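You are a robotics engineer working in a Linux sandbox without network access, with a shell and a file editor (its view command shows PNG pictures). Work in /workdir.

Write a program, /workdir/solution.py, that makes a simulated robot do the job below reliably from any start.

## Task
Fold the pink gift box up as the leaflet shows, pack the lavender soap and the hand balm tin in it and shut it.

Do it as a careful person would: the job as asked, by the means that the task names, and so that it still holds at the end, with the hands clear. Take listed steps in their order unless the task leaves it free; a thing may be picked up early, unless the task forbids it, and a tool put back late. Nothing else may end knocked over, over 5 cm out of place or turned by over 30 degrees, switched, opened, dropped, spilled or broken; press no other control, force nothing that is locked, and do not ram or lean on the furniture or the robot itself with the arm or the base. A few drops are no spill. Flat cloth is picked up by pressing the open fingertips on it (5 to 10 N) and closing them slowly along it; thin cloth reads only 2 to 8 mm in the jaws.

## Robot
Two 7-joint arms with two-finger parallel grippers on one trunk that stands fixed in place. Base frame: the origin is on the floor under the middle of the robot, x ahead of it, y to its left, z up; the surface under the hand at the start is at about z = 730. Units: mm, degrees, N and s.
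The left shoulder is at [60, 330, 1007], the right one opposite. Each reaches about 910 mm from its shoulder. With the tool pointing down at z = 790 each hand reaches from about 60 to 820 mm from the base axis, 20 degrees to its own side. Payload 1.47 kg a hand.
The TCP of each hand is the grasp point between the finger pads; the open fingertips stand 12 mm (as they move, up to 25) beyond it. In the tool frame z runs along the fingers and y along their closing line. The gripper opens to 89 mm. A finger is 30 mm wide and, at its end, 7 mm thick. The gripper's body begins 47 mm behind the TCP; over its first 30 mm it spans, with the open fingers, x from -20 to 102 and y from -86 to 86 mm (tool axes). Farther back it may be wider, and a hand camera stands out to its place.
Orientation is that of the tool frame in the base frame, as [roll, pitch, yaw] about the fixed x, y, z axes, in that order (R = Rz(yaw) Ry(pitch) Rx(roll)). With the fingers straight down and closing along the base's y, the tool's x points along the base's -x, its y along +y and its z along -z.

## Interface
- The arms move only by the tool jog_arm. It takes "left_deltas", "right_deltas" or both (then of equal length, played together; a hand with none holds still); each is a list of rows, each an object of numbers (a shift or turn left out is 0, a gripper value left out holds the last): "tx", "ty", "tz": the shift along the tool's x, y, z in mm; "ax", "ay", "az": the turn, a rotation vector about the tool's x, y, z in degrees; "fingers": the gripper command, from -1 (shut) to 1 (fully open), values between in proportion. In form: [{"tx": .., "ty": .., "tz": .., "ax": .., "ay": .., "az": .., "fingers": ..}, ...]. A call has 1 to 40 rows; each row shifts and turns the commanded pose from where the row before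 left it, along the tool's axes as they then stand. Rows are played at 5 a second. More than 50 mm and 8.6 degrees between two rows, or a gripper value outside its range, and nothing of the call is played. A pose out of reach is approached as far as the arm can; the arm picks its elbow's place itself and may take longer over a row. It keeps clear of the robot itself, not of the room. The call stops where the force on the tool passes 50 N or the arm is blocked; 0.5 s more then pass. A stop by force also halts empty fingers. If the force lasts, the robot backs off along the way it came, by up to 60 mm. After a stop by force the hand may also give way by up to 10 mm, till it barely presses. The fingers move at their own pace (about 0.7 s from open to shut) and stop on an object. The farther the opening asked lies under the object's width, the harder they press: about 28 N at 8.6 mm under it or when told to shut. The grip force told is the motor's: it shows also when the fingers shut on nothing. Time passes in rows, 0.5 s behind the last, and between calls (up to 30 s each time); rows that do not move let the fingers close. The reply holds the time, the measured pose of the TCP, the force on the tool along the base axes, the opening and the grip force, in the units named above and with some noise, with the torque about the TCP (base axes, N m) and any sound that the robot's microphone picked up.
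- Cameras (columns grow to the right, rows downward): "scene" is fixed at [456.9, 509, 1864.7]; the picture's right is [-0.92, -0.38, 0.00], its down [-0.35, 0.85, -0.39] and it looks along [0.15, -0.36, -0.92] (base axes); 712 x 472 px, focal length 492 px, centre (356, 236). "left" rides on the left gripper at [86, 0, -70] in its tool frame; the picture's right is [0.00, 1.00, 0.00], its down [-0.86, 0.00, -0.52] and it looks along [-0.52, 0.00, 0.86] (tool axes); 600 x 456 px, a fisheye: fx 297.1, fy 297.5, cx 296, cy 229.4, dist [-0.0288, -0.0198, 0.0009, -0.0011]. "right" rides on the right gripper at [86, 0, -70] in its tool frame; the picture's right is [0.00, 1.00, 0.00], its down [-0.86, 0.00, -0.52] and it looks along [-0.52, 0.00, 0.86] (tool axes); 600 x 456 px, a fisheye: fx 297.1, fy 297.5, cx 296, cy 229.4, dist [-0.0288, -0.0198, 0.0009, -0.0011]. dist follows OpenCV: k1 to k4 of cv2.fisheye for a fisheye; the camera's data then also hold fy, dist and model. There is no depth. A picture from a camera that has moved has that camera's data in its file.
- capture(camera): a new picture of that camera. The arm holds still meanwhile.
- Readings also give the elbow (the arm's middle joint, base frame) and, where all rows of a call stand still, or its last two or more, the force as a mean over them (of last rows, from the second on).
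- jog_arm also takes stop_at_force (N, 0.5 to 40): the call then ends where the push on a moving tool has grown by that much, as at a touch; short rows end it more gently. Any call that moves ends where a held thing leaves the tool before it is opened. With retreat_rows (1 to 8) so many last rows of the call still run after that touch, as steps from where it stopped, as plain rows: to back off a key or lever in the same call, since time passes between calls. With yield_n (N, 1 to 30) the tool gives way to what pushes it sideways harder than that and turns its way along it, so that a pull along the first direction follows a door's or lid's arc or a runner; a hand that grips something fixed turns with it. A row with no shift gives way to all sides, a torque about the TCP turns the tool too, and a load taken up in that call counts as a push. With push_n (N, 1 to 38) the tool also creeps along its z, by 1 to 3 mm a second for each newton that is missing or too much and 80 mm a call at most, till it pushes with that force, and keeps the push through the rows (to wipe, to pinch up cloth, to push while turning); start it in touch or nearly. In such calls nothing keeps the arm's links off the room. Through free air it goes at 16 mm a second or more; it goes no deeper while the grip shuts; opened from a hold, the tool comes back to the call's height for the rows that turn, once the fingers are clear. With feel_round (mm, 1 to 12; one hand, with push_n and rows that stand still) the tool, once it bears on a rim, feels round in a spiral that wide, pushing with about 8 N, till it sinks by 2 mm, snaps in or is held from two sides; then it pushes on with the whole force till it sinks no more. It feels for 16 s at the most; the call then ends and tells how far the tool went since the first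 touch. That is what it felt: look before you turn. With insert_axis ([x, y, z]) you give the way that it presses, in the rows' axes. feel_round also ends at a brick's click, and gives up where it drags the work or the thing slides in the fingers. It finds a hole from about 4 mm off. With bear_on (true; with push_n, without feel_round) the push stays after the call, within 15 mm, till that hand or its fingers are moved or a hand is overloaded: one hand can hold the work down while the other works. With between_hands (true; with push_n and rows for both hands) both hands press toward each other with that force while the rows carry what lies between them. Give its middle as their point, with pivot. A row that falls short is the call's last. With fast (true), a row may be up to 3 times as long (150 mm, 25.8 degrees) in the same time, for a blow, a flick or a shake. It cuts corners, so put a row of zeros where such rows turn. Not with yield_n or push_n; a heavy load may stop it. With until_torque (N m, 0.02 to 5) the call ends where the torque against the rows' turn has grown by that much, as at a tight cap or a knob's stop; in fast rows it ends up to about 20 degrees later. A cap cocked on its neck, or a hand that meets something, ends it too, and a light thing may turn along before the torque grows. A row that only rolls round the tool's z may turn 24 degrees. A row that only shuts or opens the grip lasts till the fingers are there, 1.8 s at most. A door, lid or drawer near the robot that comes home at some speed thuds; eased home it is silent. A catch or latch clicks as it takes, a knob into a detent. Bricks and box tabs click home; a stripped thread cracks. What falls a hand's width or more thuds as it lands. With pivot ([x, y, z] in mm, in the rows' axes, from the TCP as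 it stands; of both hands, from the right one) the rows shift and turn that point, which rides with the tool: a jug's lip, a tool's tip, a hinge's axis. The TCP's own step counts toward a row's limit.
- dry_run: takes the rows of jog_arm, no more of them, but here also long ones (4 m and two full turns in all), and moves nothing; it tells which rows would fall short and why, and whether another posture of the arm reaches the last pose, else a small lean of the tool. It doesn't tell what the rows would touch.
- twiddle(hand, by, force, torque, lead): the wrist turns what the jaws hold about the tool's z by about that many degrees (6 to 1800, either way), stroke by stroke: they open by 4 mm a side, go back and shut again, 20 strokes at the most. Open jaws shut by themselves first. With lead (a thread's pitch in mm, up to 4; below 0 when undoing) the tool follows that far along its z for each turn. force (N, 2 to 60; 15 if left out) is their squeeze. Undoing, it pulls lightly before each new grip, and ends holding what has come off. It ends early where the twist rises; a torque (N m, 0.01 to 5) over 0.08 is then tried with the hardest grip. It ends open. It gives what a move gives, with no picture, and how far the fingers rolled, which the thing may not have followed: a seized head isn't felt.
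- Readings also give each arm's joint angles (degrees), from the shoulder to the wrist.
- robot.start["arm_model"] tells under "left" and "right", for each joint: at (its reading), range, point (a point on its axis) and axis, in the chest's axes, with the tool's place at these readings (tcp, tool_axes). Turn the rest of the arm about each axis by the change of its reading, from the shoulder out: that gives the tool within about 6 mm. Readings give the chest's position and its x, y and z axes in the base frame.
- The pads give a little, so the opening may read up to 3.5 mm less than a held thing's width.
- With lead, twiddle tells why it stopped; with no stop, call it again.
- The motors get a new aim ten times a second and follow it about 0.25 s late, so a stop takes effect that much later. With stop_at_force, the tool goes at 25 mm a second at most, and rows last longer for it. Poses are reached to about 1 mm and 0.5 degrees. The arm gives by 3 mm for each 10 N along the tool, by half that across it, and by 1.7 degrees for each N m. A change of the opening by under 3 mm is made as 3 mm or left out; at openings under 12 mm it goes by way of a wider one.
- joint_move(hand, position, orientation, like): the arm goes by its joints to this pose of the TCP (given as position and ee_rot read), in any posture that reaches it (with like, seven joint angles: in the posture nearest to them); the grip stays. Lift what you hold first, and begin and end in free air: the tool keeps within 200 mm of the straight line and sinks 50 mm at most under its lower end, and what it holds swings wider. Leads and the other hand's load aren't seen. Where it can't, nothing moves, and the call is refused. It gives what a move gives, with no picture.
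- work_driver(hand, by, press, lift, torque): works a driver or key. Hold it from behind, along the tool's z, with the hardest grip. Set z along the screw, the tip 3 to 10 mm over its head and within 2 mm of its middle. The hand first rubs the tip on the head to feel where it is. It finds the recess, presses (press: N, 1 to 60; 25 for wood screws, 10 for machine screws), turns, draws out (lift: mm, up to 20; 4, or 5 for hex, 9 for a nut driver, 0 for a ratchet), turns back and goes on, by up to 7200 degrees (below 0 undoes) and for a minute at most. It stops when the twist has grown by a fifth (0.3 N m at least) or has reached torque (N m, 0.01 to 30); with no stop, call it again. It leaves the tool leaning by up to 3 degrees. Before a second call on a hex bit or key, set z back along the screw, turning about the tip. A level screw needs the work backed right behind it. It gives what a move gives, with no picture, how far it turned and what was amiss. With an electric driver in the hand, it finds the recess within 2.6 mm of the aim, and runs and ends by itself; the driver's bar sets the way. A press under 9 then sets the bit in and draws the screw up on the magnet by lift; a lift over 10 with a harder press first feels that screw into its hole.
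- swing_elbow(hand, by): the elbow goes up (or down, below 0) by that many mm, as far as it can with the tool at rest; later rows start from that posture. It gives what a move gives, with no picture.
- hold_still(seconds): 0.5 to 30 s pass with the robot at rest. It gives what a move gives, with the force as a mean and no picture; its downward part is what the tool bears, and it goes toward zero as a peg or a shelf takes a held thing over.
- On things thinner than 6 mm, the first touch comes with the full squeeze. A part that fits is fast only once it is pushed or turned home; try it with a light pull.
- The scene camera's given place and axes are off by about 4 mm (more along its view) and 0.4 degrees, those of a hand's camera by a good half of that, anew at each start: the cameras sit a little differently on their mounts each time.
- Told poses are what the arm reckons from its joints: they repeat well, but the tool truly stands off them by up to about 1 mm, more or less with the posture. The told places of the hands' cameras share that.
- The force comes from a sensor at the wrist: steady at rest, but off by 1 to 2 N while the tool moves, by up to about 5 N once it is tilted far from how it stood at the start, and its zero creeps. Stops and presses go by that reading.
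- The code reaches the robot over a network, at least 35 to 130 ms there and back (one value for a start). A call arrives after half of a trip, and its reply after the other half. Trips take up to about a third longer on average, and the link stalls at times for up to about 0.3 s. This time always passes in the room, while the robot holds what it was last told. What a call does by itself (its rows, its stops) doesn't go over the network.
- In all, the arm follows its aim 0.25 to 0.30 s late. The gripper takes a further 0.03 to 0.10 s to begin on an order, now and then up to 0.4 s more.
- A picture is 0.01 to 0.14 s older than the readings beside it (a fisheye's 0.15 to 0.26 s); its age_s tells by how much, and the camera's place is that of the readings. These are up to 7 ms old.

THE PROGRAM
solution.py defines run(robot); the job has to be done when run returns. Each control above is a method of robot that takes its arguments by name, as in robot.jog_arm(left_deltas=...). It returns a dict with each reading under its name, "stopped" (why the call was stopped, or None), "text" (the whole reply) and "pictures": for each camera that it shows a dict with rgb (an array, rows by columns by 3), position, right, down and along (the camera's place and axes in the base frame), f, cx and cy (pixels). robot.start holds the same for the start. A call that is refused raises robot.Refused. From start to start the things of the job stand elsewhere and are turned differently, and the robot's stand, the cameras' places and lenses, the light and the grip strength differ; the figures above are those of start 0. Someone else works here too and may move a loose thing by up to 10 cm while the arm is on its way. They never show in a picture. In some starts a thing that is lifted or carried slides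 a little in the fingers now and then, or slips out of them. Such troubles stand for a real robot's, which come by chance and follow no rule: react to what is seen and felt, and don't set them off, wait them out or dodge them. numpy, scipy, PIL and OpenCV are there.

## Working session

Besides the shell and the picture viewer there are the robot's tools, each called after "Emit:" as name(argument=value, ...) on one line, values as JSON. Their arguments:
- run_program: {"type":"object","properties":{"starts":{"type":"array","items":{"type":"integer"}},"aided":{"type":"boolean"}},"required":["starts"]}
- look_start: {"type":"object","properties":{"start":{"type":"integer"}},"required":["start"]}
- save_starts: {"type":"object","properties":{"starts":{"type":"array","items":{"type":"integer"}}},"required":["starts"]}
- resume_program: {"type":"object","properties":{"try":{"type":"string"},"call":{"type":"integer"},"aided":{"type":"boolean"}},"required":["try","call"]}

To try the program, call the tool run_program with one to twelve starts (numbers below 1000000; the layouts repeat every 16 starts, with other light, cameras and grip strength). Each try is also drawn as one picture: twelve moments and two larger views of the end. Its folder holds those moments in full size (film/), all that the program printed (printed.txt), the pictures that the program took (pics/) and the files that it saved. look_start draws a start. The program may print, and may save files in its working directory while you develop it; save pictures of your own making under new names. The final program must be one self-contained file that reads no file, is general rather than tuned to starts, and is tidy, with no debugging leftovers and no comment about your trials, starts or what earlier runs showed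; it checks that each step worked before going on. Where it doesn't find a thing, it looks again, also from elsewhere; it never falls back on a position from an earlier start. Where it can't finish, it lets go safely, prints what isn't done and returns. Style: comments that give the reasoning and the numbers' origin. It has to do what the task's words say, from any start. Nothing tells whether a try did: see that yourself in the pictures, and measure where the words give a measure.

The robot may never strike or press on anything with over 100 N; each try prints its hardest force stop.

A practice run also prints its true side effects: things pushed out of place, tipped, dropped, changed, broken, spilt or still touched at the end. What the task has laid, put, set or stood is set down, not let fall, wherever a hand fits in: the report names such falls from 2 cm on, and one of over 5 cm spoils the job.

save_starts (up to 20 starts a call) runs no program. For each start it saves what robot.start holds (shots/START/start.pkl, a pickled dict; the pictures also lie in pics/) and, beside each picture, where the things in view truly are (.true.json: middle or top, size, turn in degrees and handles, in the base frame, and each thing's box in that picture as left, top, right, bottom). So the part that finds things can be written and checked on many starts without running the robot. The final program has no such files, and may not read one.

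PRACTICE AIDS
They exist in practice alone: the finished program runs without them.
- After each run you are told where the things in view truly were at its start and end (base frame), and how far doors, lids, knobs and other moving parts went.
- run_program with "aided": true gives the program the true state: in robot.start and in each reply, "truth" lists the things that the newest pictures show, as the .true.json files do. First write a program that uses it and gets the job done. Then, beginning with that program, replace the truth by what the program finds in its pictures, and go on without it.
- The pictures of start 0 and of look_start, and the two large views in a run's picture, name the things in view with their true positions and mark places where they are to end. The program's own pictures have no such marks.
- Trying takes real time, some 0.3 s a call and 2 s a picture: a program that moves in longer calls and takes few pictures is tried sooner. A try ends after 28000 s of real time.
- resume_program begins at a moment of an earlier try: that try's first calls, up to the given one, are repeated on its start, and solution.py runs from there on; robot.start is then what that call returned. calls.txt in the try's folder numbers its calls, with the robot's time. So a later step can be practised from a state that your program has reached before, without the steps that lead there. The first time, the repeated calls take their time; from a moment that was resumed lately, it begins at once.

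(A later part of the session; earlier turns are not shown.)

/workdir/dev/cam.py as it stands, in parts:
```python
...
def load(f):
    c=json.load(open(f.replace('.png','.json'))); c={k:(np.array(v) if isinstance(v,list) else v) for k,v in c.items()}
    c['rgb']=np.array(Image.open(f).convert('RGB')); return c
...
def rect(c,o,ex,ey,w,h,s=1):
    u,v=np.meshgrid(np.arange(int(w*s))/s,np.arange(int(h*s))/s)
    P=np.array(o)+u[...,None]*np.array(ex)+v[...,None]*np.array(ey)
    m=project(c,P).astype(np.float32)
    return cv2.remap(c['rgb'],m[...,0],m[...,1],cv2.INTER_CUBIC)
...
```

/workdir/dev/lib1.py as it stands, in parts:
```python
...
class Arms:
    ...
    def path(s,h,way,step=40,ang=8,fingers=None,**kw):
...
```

View /workdir/dev/a.png

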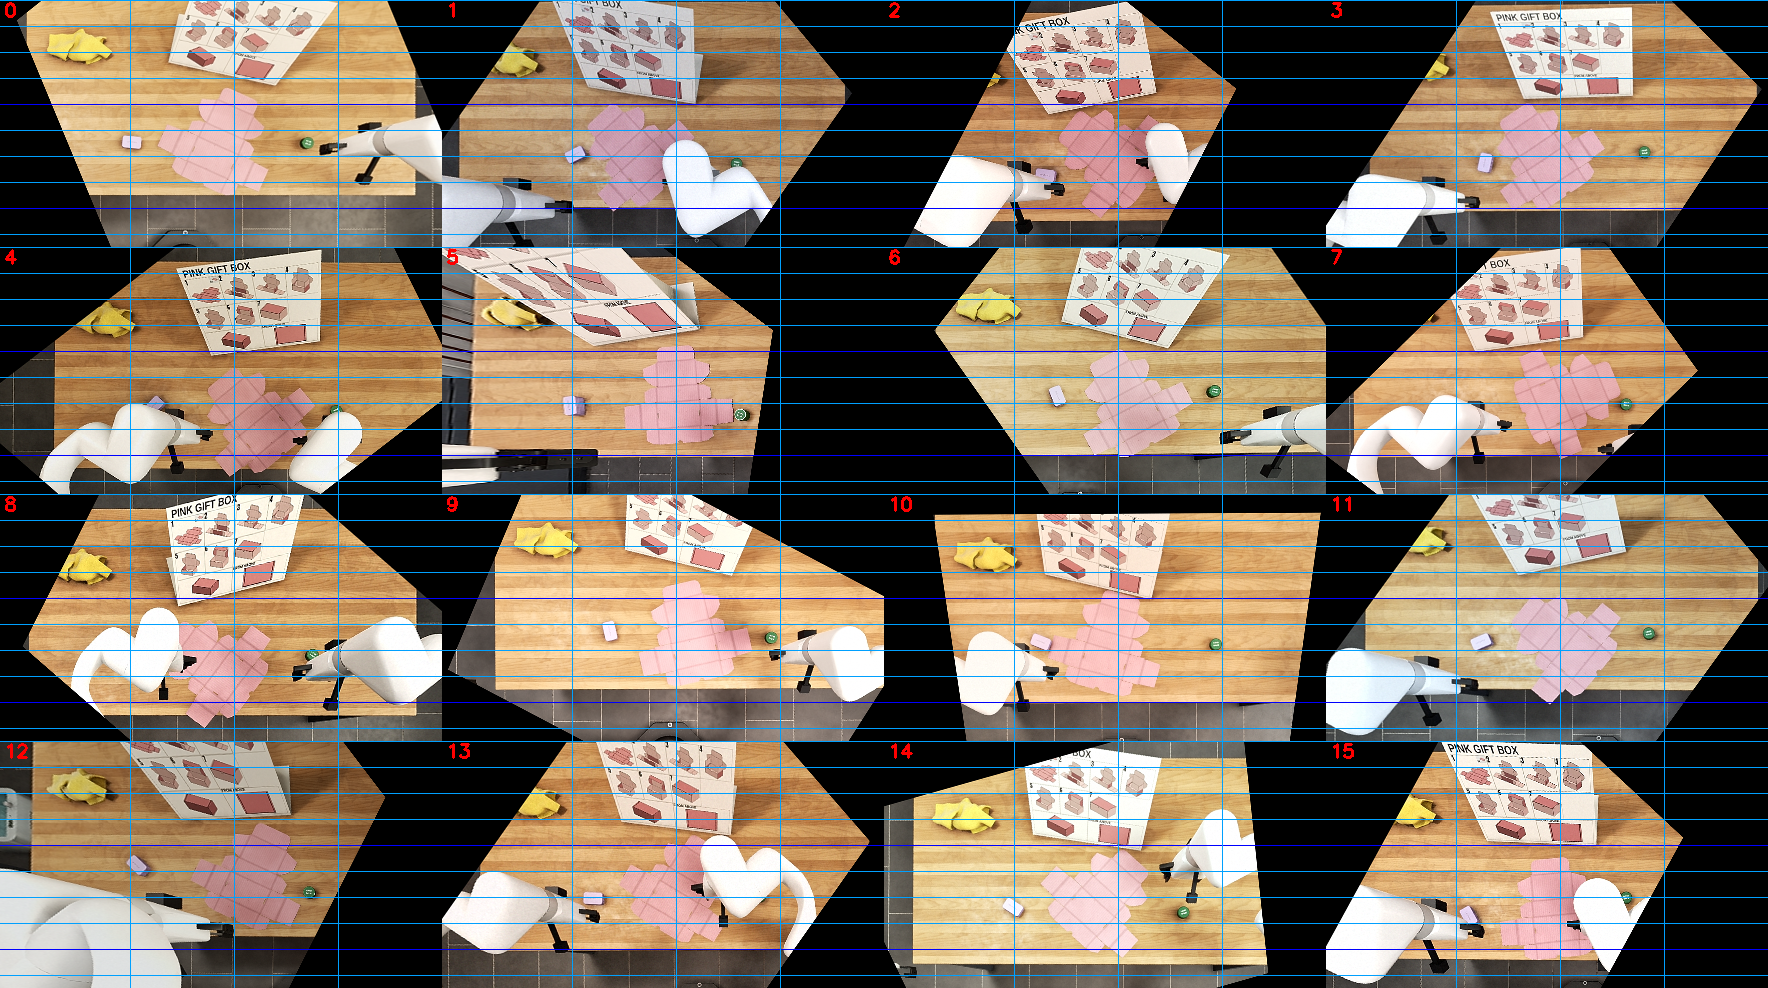

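```bash
cd /workdir; ls; cat dev/lib1.py; cat dev/cam.py; cat dev/mont.py
```

```text
dev
pics
runs
shots
solution.py
start0
import numpy as np, pickle
from scipy.spatial.transform import Rotation as Rot
np.set_printoptions(precision=1,suppress=True,linewidth=200)
def Rof(e): return Rot.from_euler('xyz',e,degrees=True).as_matrix()
def rx(d): return Rot.from_euler('x',d,degrees=True).as_matrix()
def ry(d): return Rot.from_euler('y',d,degrees=True).as_matrix()
def rz(d): return Rot.from_euler('z',d,degrees=True).as_matrix()
D=np.diag([-1.,1,-1])
def V(*a): return np.array(a,float)
HANDS=('left','right')
class Arms:
    def __init__(s,robot):
        s.r=robot; s.last=robot.start; s.p={}; s.R={}
        for h in HANDS: s.sync(h)
    def mp(s,h): return np.array(s.last[h+'_position'],float)
    def mR(s,h): return Rof(s.last[h+'_ee_rot'])
    def F(s,h): return np.array(s.last[h+'_wrist_force'],float)
    def sync(s,h): s.p[h]=s.mp(h); s.R[h]=s.mR(h)
    def rows(s,h,way,step=40,ang=8):
        p0,R0=s.p[h],s.R[h]; out=[]
        for p,R in way:
            rv=Rot.from_matrix(R0.T@R).as_rotvec()
            n=int(max(1,np.ceil(np.linalg.norm(p-p0)/step),np.ceil(np.degrees(np.linalg.norm(rv))/ang)))
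            Rc=R0
            for i in range(n):
                t=Rc.T@((p-p0)/n); a=np.degrees(rv/n)
                out.append(dict(tx=t[0],ty=t[1],tz=t[2],ax=a[0],ay=a[1],az=a[2]))
                Rc=Rc@Rot.from_rotvec(rv/n).as_matrix()
            p0,R0=p,R
        return out
    def path(s,h,way,step=40,ang=8,fingers=None,**kw):
        way=[(np.array(p,float),R) for p,R in way]
        rows=s.rows(h,way,step,ang)
        if fingers is not None: rows[0]['fingers']=fingers
        for i in range(0,len(rows),40):
            s.last=s.r.jog_arm(**{h+'_deltas':rows[i:i+40]},**kw)
            if s.last['stopped']: break
        if s.last['stopped'] or kw: s.sync(h)
        else: s.p[h],s.R[h]=way[-1]
        return s.last
    def go(s,h,p,R=None,**kw): return s.path(h,[(p,s.R[h] if R is None else R)],**kw)
    def by(s,h,d,**kw): return s.go(h,s.p[h]+np.array(d,float),**kw)
    def grip(s,h,f):
        s.last=s.r.jog_arm(**{h+'_deltas':[dict(fingers=f)]}); return s.last
    def still(s,t=.5): s.last=s.r.hold_still(seconds=t); return s.last
    def say(s,h,tag=''):
        print(f"{tag} t={s.last['time']} {h[0]} p={s.mp(h)} d={s.mp(h)-s.p[h]} F={s.F(h)} o={s.last[h+'_opening']} q={np.round(s.last[h+'_joint angles']).astype(int).tolist()} {(s.last['stopped'] or '')[:50]}", [l for l in s.last['text'].split('\n') if 'sound' in l.lower() or 'hear' in l.lower()] or '')
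    def ang(s,tag='',cams=()):
        T={}
        for t in s.last.get('truth',[]): T[t['name']]=t
        for c in cams:
            for t in s.r.capture(camera=c).get('truth',[]): T[t['name']]=t
        sh=lambda n:''.join(w[0] for w in n.split()[3:]) if len(n.split())>4 else n.split()[-1]
        b=T.get('pink gift box',{})
        print(tag,b.get('centre'),b.get('yaw'),b.get('tilt'),' '.join(f"{sh(n)}={t['now']:.0f}" for n,t in sorted(T.items()) if 'now' in t))
        return T
TIP=24.8
class Box:
    def __init__(s,o,yaw): s.o=V(o[0],o[1],730); s.R=rz(yaw)
    def P(s,u,v,z): return s.o+s.R@V(u,v,z)
    def inv(s,p): return s.R.T@(p-s.o)
def tcp(pt,R,off=(0,0,TIP)): return pt-R@np.array(off,float)
class Kin:
    def __init__(s,m,chest=V(0,0,1007)):
        s.at=np.array(m['at']); s.rng=np.array(m['range']); s.pt=np.array(m['point'])+chest
        s.ax=np.array(m['axis']); s.ax/=np.linalg.norm(s.ax,axis=1)[:,None]
        s.p0=np.array(m['tcp'])+chest; s.R0=Rot.from_matrix(np.array(m['tool_axes']).T).as_matrix()
    def fk(s,q):
        Rs=Rot.from_rotvec(s.ax*np.radians(q-s.at)[:,None]).as_matrix()
        R=np.eye(3); t=np.zeros(3); pts=[];axs=[]
        for Ri,c,w in zip(Rs,s.pt,s.ax):
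            pts.append(R@c+t); axs.append(R@w)
            t=t+R@(c-Ri@c); R=R@Ri
        return R@s.p0+t,R@s.R0,np.array(pts),np.array(axs)
    def ik(s,p,R,q,pref=None,it=60):
        q=np.array(q,float); pref=q.copy() if pref is None else np.array(pref,float)
        for i in range(it):
            pp,RR,pts,axs=s.fk(q)
            e=np.r_[(p-pp)/300,Rot.from_matrix(R@RR.T).as_rotvec()]
            J=np.vstack([np.cross(axs,pp-pts).T/300,axs.T])
            Ji=J.T@np.linalg.inv(J@J.T+1e-4*np.eye(6))
            dq=Ji@e+(np.eye(7)-Ji@J)@np.radians(pref-q)*(.3 if i<it-8 else 0)
            dq*=min(1,.3/max(np.abs(dq).max(),1e-9))
            q=np.clip(q+np.degrees(dq),s.rng[:,0]+2,s.rng[:,1]-2)
        return q,np.linalg.norm(e)*300
def jm(a,h,p,R,pref=(30,20,0,90,0,60,0)):
    K=Kin(pickle.load(open('/workdir/shots/5/start.pkl','rb'))['arm_model'][h]) if 'arm_model' not in a.r.start else Kin(a.r.start['arm_model'][h])
    best=None
    for j7 in(-100,0,100):
        q0=np.array(pref,float); q0[6]=j7
        q,e=K.ik(p,R,q0,pref); c=e*100+np.abs(q-pref).sum()
        if best is None or c<best[0]: best=(c,q,e)
    a.last=a.r.joint_move(hand=h,position=list(map(float,p)),orientation=Rot.from_matrix(R).as_euler('xyz',degrees=True).tolist(),like=best[1].tolist())
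    a.sync(h); a.say(h,f'jm {np.round(best[1])} {best[2]:.1f}')
def now(a,n): 
    r=[t['now'] for t in a.last.get('truth',[]) if t['name'].endswith(n)]
    return r[0] if r else None
def boxpose(a):
    T={t['name']:t for t in a.last['truth']}; b=T['pink gift box']; o=np.array(b['centre'][:2]); y=np.radians(b['yaw']+90)
    ref={'back wall':(51,0),'front wall':(-51,0),'left outer wall':(0,85.8),'right outer wall':(0,-85.8)}
    A=[(0,0)];Q=[o]
    for n,p in ref.items():
        if 'pink gift box '+n in T: A.append(p);Q.append(T['pink gift box '+n]['pivot'][:2])
    A=np.array(A,float)@[1,1j];Q=np.array(Q)@[1,1j]
    r=np.sum((Q-Q.mean())*np.conj(A-A.mean()))+5000*np.exp(1j*y); r/=abs(r); c=Q.mean()-r*A.mean()
    return Box((c.real,c.imag),np.degrees(np.angle(r)))
def hold(a,h,n=25,side=(0,0,0)):
    R=a.R[h]; ax=list(R.T@V(0,0,-1))
    a.by(h,V(0,0,-15),step=2,stop_at_force=2)
    a.last=a.r.jog_arm(**{h+'_deltas':[{}]*3},push_n=n,bear_on=True,insert_axis=ax); a.say(h,'hold')
    for i in range(2):
        d=(a.F(h)-V(*side))/4; d[2]=0; t=R.T@d
        a.last=a.r.jog_arm(**{h+'_deltas':[dict(tx=t[0],ty=t[1],tz=t[2]),{},{}]},push_n=n,bear_on=True,insert_axis=ax); a.say(h,'hold')
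    a.sync(h)
import numpy as np, cv2, json
from PIL import Image
def load(f):
    c=json.load(open(f.replace('.png','.json'))); c={k:(np.array(v) if isinstance(v,list) else v) for k,v in c.items()}
    c['rgb']=np.array(Image.open(f).convert('RGB')); return c
def project(c,P):
    P=np.asarray(P,float); d=P-c['position']
    x,y,z=d@c['right'],d@c['down'],d@c['along']
    if c.get('model')=='fisheye':
        r=np.hypot(x,y); th=np.arctan2(r,z); k=c['dist']
        td=th*(1+k[0]*th**2+k[1]*th**4+k[2]*th**6+k[3]*th**8); s=td/np.maximum(r,1e-9)
        return np.stack([c['f']*x*s+c['cx'],c['fy']*y*s+c['cy']],-1)
    return np.stack([c['f']*x/z+c['cx'],c['f']*y/z+c['cy']],-1)
def ray(c,uv):
    uv=np.asarray(uv,float)
    x=(uv[...,0]-c['cx'])/c['f']; y=(uv[...,1]-c['cy'])/c.get('fy',c['f'])
    if c.get('model')=='fisheye':
        td=np.hypot(x,y); th=td.copy(); k=c['dist']
        for i in range(10): th=td/(1+k[0]*th**2+k[1]*th**4+k[2]*th**6+k[3]*th**8)
        s=np.sin(th)/np.maximum(td,1e-9); x,y,z=x*s,y*s,np.cos(th)
    else: z=np.ones_like(x)
    d=x[...,None]*c['right']+y[...,None]*c['down']+z[...,None]*c['along']
    return d/np.linalg.norm(d,axis=-1,keepdims=True)
def hit(c,uv,z):
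    d=ray(c,uv); return c['position']+d*((z-c['position'][2])/d[...,2])[...,None]
def rect(c,o,ex,ey,w,h,s=1):
    u,v=np.meshgrid(np.arange(int(w*s))/s,np.arange(int(h*s))/s)
    P=np.array(o)+u[...,None]*np.array(ex)+v[...,None]*np.array(ey)
    m=project(c,P).astype(np.float32)
    return cv2.remap(c['rgb'],m[...,0],m[...,1],cv2.INTER_CUBIC)
def tri(cs,uvs):
    A=np.zeros((3,3));b=np.zeros(3)
    for c,uv in zip(cs,uvs):
        d=ray(c,np.array(uv,float)); M=np.eye(3)-np.outer(d,d); A+=M;b+=M@c['position']
    return np.linalg.solve(A,b)
import sys,glob
from PIL import Image
# usage: mont.py run pattern cols scale [first last]
run=sorted(glob.glob('runs/*'))[-1] if sys.argv[1]=='-' else glob.glob(f'runs/{int(sys.argv[1]):03d}_*')[0]
fs=sorted(glob.glob(f'{run}/{sys.argv[2]}'))
cols=int(sys.argv[3]); s=float(sys.argv[4])
if len(sys.argv)>5: fs=eval('fs['+sys.argv[5]+']') if ':' in sys.argv[5] else [fs[int(i)] for i in sys.argv[5].split(',')]
ims=[Image.open(f).convert('RGB') for f in fs]
if len(sys.argv)>6: ims=[i.crop(tuple(map(int,sys.argv[6].split(',')))) for i in ims]
ims=[i.resize((int(i.width*s),int(i.height*s)),Image.LANCZOS) for i in ims]
w=max(i.width for i in ims);h=max(i.height for i in ims)
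W=Image.new('RGB',(w*cols,h*((len(ims)+cols-1)//cols)))
from PIL import ImageDraw
for k,i in enumerate(ims):
    ImageDraw.Draw(i).text((2,2),fs[k].split('/')[-1][:-4],fill=(0,255,255)); W.paste(i,((k%cols)*w,(k//cols)*h))
W.save('dev/a.png'); print(run,len(fs),W.size)
```

```bash
cd /workdir; ls runs runs/013*; ls start0 start0/pics shots/5 shots/5/pics; python3 -c "
import json
d=json.load(open('shots/5/pics/000_scene.true.json'))
print(json.dumps(d)[:6000])
"
```

```text
runs:
002_start5
003_start5
004_start5
005_start5
006_start5
007_start5
008_start5
009_start5
010_start5
011_start5
012_start5
013_start5

runs/013_start5:
calls.txt
film
film.png
pics
printed.txt
solution.py
shots/5:
pics
start.pkl

shots/5/pics:
000_left.json
000_left.png
000_left.true.json
000_right.json
000_right.png
000_right.true.json
000_scene.json
000_scene.png
000_scene.true.json

start0:
pics

start0/pics:
000_left.json
000_left.png
000_right.json
000_right.png
000_scene.json
000_scene.png
{"time_s": 0.0, "things": [{"name": "pink gift box", "centre": [568.0, 11.0, 731.0], "size": [171.0, 102.0, 2.0], "yaw": -86.0, "tilt": 0, "foot_top_z": [730.0, 732.0], "box": [316, 278, 406, 346]}, {"name": "lavender soap", "centre": [601.0, 408.0, 739.0], "size": [72.0, 46.0, 19.0], "yaw": 7.0, "tilt": 0, "foot_top_z": [730.0, 749.0], "box": [325, 194, 362, 212]}, {"name": "pink gift box inside", "top": [572.0, 11.0, 732.0], "size": [132.0, 76.0], "yaw": -86.0}, {"name": "hand balm tin", "centre": [562.0, -248.0, 739.0], "size": [45.0, 45.0, 18.0], "yaw": -109.0, "tilt": 0, "foot_top_z": [730.0, 748.0], "box": [369, 407, 408, 446]}, {"name": "pink gift box right front ear", "centre": [496.0, -100.0, 731.0], "handles": [[501.0, -117.0, 731.0]], "moves": "turns", "axis": [-1.0, -0.07, 0.0], "pivot": [492.0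, -78.0, 731.0], "now": -0.0, "shut_open": [90.0, 0.0], "box": [294, 345, 341, 371]}, {"name": "pink gift box right inner wall", "centre": [581.0, -172.0, 731.0], "handles": [[583.0, -195.0, 731.0]], "moves": "turns", "axis": [-1.0, -0.07, 0.0], "pivot": [579.0, -141.0, 731.0], "now": -0.0, "shut_open": [90.0, 0.0], "box": [348, 366, 432, 408]}, {"name": "pink gift box right wall top", "centre": [579.0, -139.0, 731.0], "moves": "turns", "axis": [-1.0, -0.07, 0.0], "pivot": [579.0, -137.0, 731.0], "now": -0.0, "shut_open": [90.0, 0.0], "box": [348, 364, 419, 376]}, {"name": "pink gift box right outer wall", "centre": [577.0, -106.0, 731.0], "moves": "turns", "axis": [-1.0, -0.07, 0.0], "pivot": [574.0, -75.0, 731.0], "now": -0.0, "shut_open": [90.0, 0.0], "box": [336, 337, 420, 375]}, {"name": "pink gift box front wall", "centre": [487.0, 5.0, 731.0], "moves": "turns", "axis": [-0.07, 1.0, 0.0], "pivot": [518.0, 7.0, 731.0], "now": 0.0, "shut_open": [90.0, 0.0], "box": [279, 285, 336, 351]}, {"name": "pink gift box right back ear", "centre": [656.0, -89.0, 731.0], "handles": [[653.0, -106.0, 731.0]], "moves": "turns", "axis": [-1.0, -0.07, 0.0], "pivot": [657.0, -67.0, 731.0], "now": 0.0, "shut_open": [90.0, 0.0], "box": [407, 331, 449, 356]}, {"name": "pink gift box left front ear", "centre": [481.0, 111.0, 731.0], "handles": [[484.0, 128.0, 731.0]], "moves": "turns", "axis": [1.0, 0.07, 0.0], "pivot": [480.0, 88.0, 731.0], "now": -0.0, "shut_open": [90.0, 0.0], "box": [280, 271, 315, 289]}, {"name": "pink gift box back wall", "centre": [650.0, 16.0, 731.0], "moves": "turns", "axis": [0.07, -1.0, 0.0], "pivot": [619.0, 14.0, 731.0], "now": -0.0, "shut_open": [90.0, 0.0], "box": [376, 275, 446, 337]}, {"name": "pink gift box right lid wing", "centre": [739.0, -78.0, 731.0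], "handles": [[750.0, -100.0, 731.0]], "moves": "turns", "axis": [-1.0, -0.07, 0.0], "pivot": [735.0, -55.0, 731.0], "now": 0.0, "shut_open": [90.0, 0.0], "box": [446, 321, 508, 347]}, {"name": "pink gift box left outer wall", "centre": [560.0, 128.0, 731.0], "moves": "turns", "axis": [1.0, 0.07, 0.0], "pivot": [563.0, 96.0, 731.0], "now": -0.0, "shut_open": [90.0, 0.0], "box": [310, 260, 376, 284]}]}
```

View /workdir/start0/pics/000_scene.png

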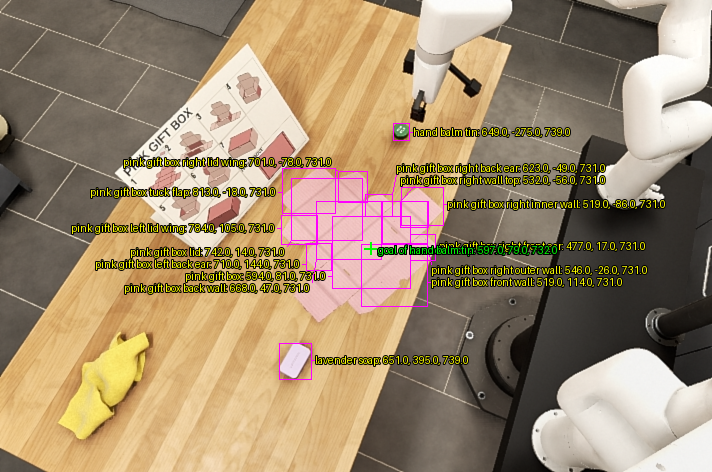

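```bash
cd /workdir; cat runs/013_start5/solution.py | sed -n '112,200p'; cat runs/013_start5/printed.txt | tail -40
```

```text
        d=(a.F(h)-V(*side))/4; d[2]=0; t=R.T@d
        a.last=a.r.jog_arm(**{h+'_deltas':[dict(tx=t[0],ty=t[1],tz=t[2]),{},{}]},push_n=n,bear_on=True,insert_axis=ax); a.say(h,'hold')
    a.sync(h)
def run(robot):
    a=Arms(robot); L,R_='left','right'
    a.grip(R_,-1)
    RL=np.array([[1,0,0],[0,0,1],[0,-1,0.]]).T
    jm(a,R_,V(520,40,800),rz(180)@D)
    jm(a,L,V(500,250,900),RL)
    for yaw in(166,256):
        a.go(R_,V(520,40,800),rz(yaw)@D)
        for f in(-1,1):
            a.grip(R_,f); r=robot.capture(camera='left'); print(list(r))
    # friction of the finger on the table and on card; position hold with zero rows
    jm(a,L,V(450,330,900),rz(180)@D)
    a.grip(R_,-1)
    for p in(V(450,-250,760),V(568,11,762)):
        a.go(R_,p+V(0,0,40),rz(180)@D); a.go(R_,p); a.by(R_,V(0,0,-15),step=2,stop_at_force=2); a.by(R_,V(0,0,-3)); a.say(R_,'press')
        for i in range(2):
            a.last=robot.jog_arm(left_deltas=[dict(tz=1)],right_deltas=[{}]); a.say(R_,'zero rows')
        for i in range(3): a.by(R_,V(0,3,0)); a.say(R_,'drag')
        a.by(R_,V(0,0,40))
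jm [43. 34. -4. 98.  3. 48. 37.] 0.0 t=5.6 r p=[520.1  40.2 800.4] d=[0. 0. 0.] F=[0.3 0.  0. ] o=0.0 q=[42, 34, -4, 98, 3, 48, 37]  
jm [-21.  32.  -1. 118.  71. 101. -62.] 0.0 t=10.2 l p=[500.2 250.  900. ] d=[0. 0. 0.] F=[-1.2 -0.4  0.2] o=88.9 q=[-22, 32, -1, 118, 71, 101, -62]  
['stopped', 'text', 'taken', 'pictures']
['stopped', 'text', 'taken', 'pictures']
['stopped', 'text', 'taken', 'pictures']
['stopped', 'text', 'taken', 'pictures']
jm [ 14. -10. -14. 140.  -3.  51.   3.] 0.0 t=21.6 l p=[450.3 329.8 899.9] d=[0. 0. 0.] F=[0.4 0.2 0.2] o=88.9 q=[13, -10, -12, 139, -3, 51, 2]  
press t=28.7 r p=[ 449.3 -250.1  754. ] d=[0. 0. 3.] F=[-3.  -0.6  7.6] o=0.0 q=[17, 12, -5, 144, 3, 24, 10]  
zero rows t=29.5 r p=[ 449.3 -250.1  754. ] d=[0. 0. 3.] F=[-3.  -0.6  7.4] o=0.0 q=[17, 12, -5, 144, 3, 24, 10]  
zero rows t=30.2 r p=[ 449.3 -250.1  754. ] d=[0. 0. 3.] F=[-3.1 -0.6  7.4] o=0.0 q=[17, 12, -5, 144, 3, 24, 10]  
drag t=31.0 r p=[ 449.8 -249.   754. ] d=[ 0.5 -1.9  3. ] F=[-2.8 -4.   8. ] o=0.0 q=[17, 12, -5, 144, 2, 24, 10]  
drag t=31.8 r p=[ 450.5 -246.3  753.9] d=[ 1.2 -2.2  2.9] F=[-1.4 -4.4  7.6] o=0.0 q=[18, 12, -5, 144, 2, 24, 11]  
drag t=32.5 r p=[ 450.3 -242.9  754. ] d=[ 1.  -1.8  3. ] F=[-0.5 -4.2  7. ] o=0.0 q=[18, 12, -5, 144, 2, 24, 11]  
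press t=39.4 r p=[568.8  12.  755.8] d=[0.3 0.2 2.9] F=[-1.3 -0.6  4.7] o=0.0 q=[33, 43, 1, 92, -1, 46, 35]  
zero rows t=40.2 r p=[568.8  12.  755.8] d=[0.3 0.2 2.9] F=[-1.3 -0.4  4.7] o=0.0 q=[33, 43, 2, 92, -1, 45, 35]  
zero rows t=40.9 r p=[568.8  12.  755.8] d=[0.3 0.2 2.9] F=[-1.4 -0.3  4.6] o=0.0 q=[33, 43, 2, 92, -1, 45, 35]  
drag t=41.7 r p=[569.8  13.5 755.6] d=[ 1.3 -1.3  2.7] F=[-0.8 -1.9  5.1] o=0.0 q=[33, 43, 1, 91, -1, 46, 35]  
drag t=42.5 r p=[569.7  15.9 755.6] d=[ 1.2 -1.9  2.7] F=[ 0.1 -2.3  4.8] o=0.0 q=[33, 43, 1, 91, -1, 46, 35]  
drag t=43.3 r p=[570.3  19.3 755.8] d=[ 1.8 -1.5  2.9] F=[-0.4 -2.1  5.4] o=0.0 q=[33, 44, 1, 90, -1, 46, 35]  
```

View /workdir/runs/013_start5/film.png

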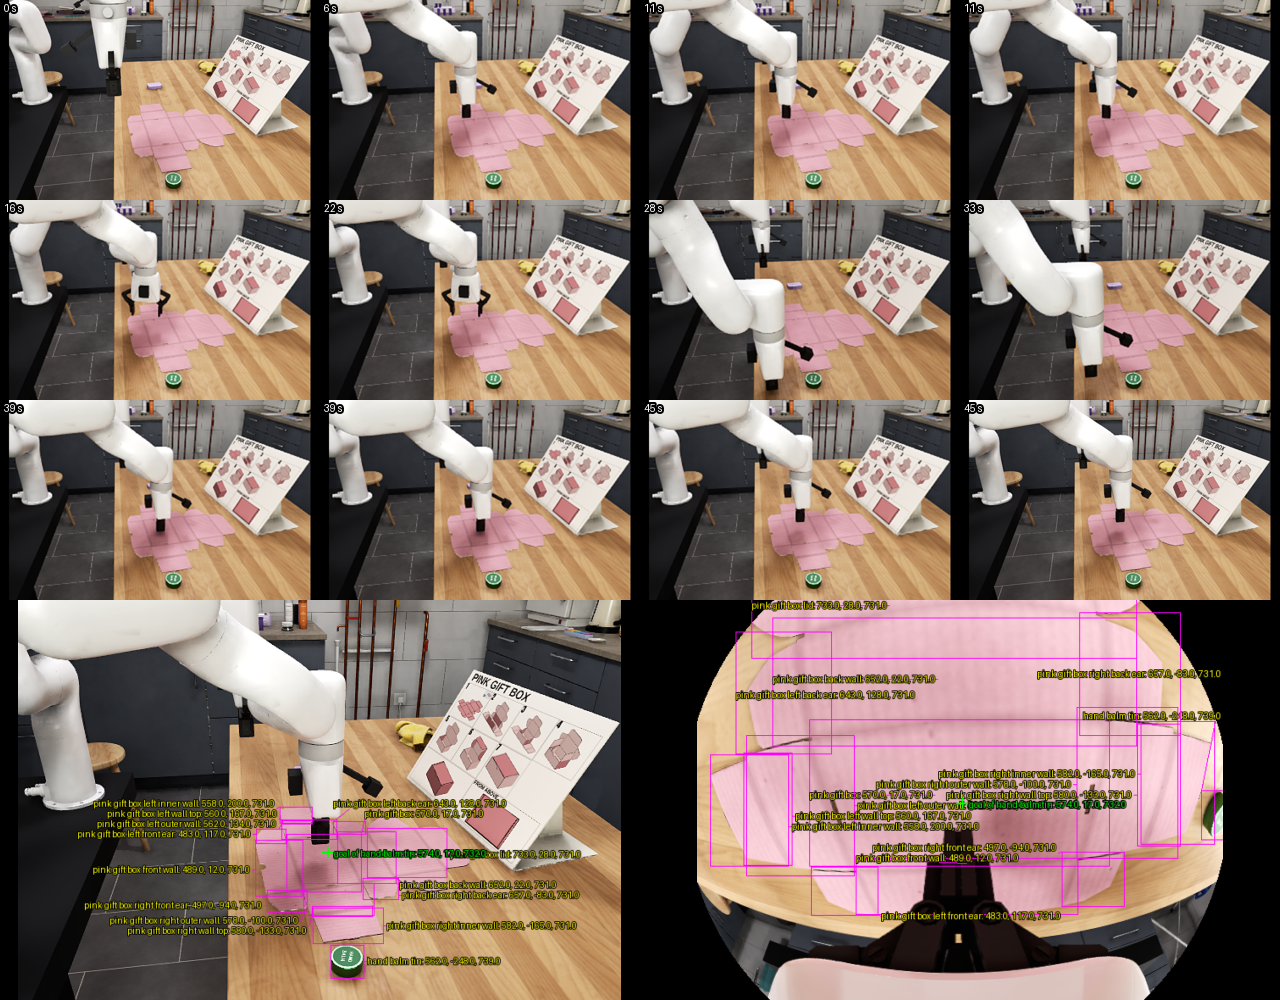

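```bash
cd /workdir
python3 - <<'E'
import sys; sys.path.insert(0,'dev')
from cam import *
import json
for s in range(16):
    T={t['name']:t for t in json.load(open(f'shots/{s}/pics/000_scene.true.json'))['things']}
    b=T.get('pink gift box'); print(s,b and (b['centre'],b['yaw']+90,b['foot_top_z']),[T[n]['centre'] for n in('lavender soap','hand balm tin') if n in T])
ims=[]
for s in(5,0,3,9):
    c=load(f'shots/{s}/pics/000_scene.png')
    im=rect(c,(1100,700,730),(0,-1,0),(-1,0,0),1400,1100,.45)
    for x in range(100,1100,100): cv2.line(im,(0,int((1100-x)*.45)),(12,int((1100-x)*.45)),(255,0,0)); cv2.putText(im,str(x),(14,int((1100-x)*.45)+4),0,.35,(255,0,0))
    ims.append(im)
Image.fromarray(np.vstack([np.hstack(ims[:2]),np.hstack(ims[2:])])).save('dev/a.png')
E
```

```text
0 ([594.0, 81.0, 731.0], -24.0, [730.0, 732.0]) [[651.0, 395.0, 739.0], [649.0, -275.0, 739.0]]
1 ([563.0, 119.0, 731.0], 43.0, [730.0, 732.0]) [[601.0, 386.0, 739.0], [569.0, -231.0, 739.0]]
2 ([557.0, -32.0, 731.0], 53.0, [730.0, 732.0]) [[524.0, 265.0, 739.0], [531.0, -282.0, 739.0]]
3 ([559.0, 38.0, 731.0], 34.0, [730.0, 732.0]) [[585.0, 292.0, 739.0], [622.0, -317.0, 739.0]]
4 ([492.0, -113.0, 731.0], 40.0, [730.0, 732.0]) [[589.0, 306.0, 739.0], [572.0, -386.0, 739.0]]
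5 ([568.0, 11.0, 731.0], 4.0, [730.0, 732.0]) [[601.0, 408.0, 739.0], [562.0, -248.0, 739.0]]
6 ([535.0, -73.0, 731.0], 27.0, [730.0, 732.0]) [[622.0, 237.0, 739.0], [633.0, -356.0, 739.0]]
7 ([602.0, 35.0, 731.0], -68.0, [730.0, 732.0]) [[562.0, 350.0, 739.0], [596.0, -255.0, 739.0]]
8 ([499.0, 27.0, 731.0], 53.0, [730.0, 732.0]) [[556.0, 389.0, 739.0], [579.0, -291.0, 739.0]]
9 ([591.0, -70.0, 731.0], 13.0, [730.0, 732.0]) [[671.0, 257.0, 739.0], [643.0, -357.0, 739.0]]
10 ([560.0, 48.0, 731.0], -16.0, [730.0, 732.0]) [[633.0, 289.0, 739.0], [621.0, -380.0, 739.0]]
11 ([586.0, -58.0, 731.0], 51.0, [730.0, 732.0]) [[625.0, 297.0, 739.0], [662.0, -334.0, 739.0]]
12 ([618.0, -38.0, 731.0], -24.0, [730.0, 732.0]) [[715.0, 367.0, 739.0], [617.0, -288.0, 739.0]]
13 ([581.0, 11.0, 731.0], -31.0, [730.0, 732.0]) [[597.0, 308.0, 739.0], [603.0, -326.0, 739.0]]
14 ([552.0, 116.0, 731.0], -42.0, [730.0, 732.0]) [[566.0, 408.0, 739.0], [547.0, -243.0, 739.0]]
15 ([472.0, 24.0, 731.0], 6.0, [730.0, 732.0]) [[514.0, 354.0, 739.0], [589.0, -244.0, 739.0]]
```

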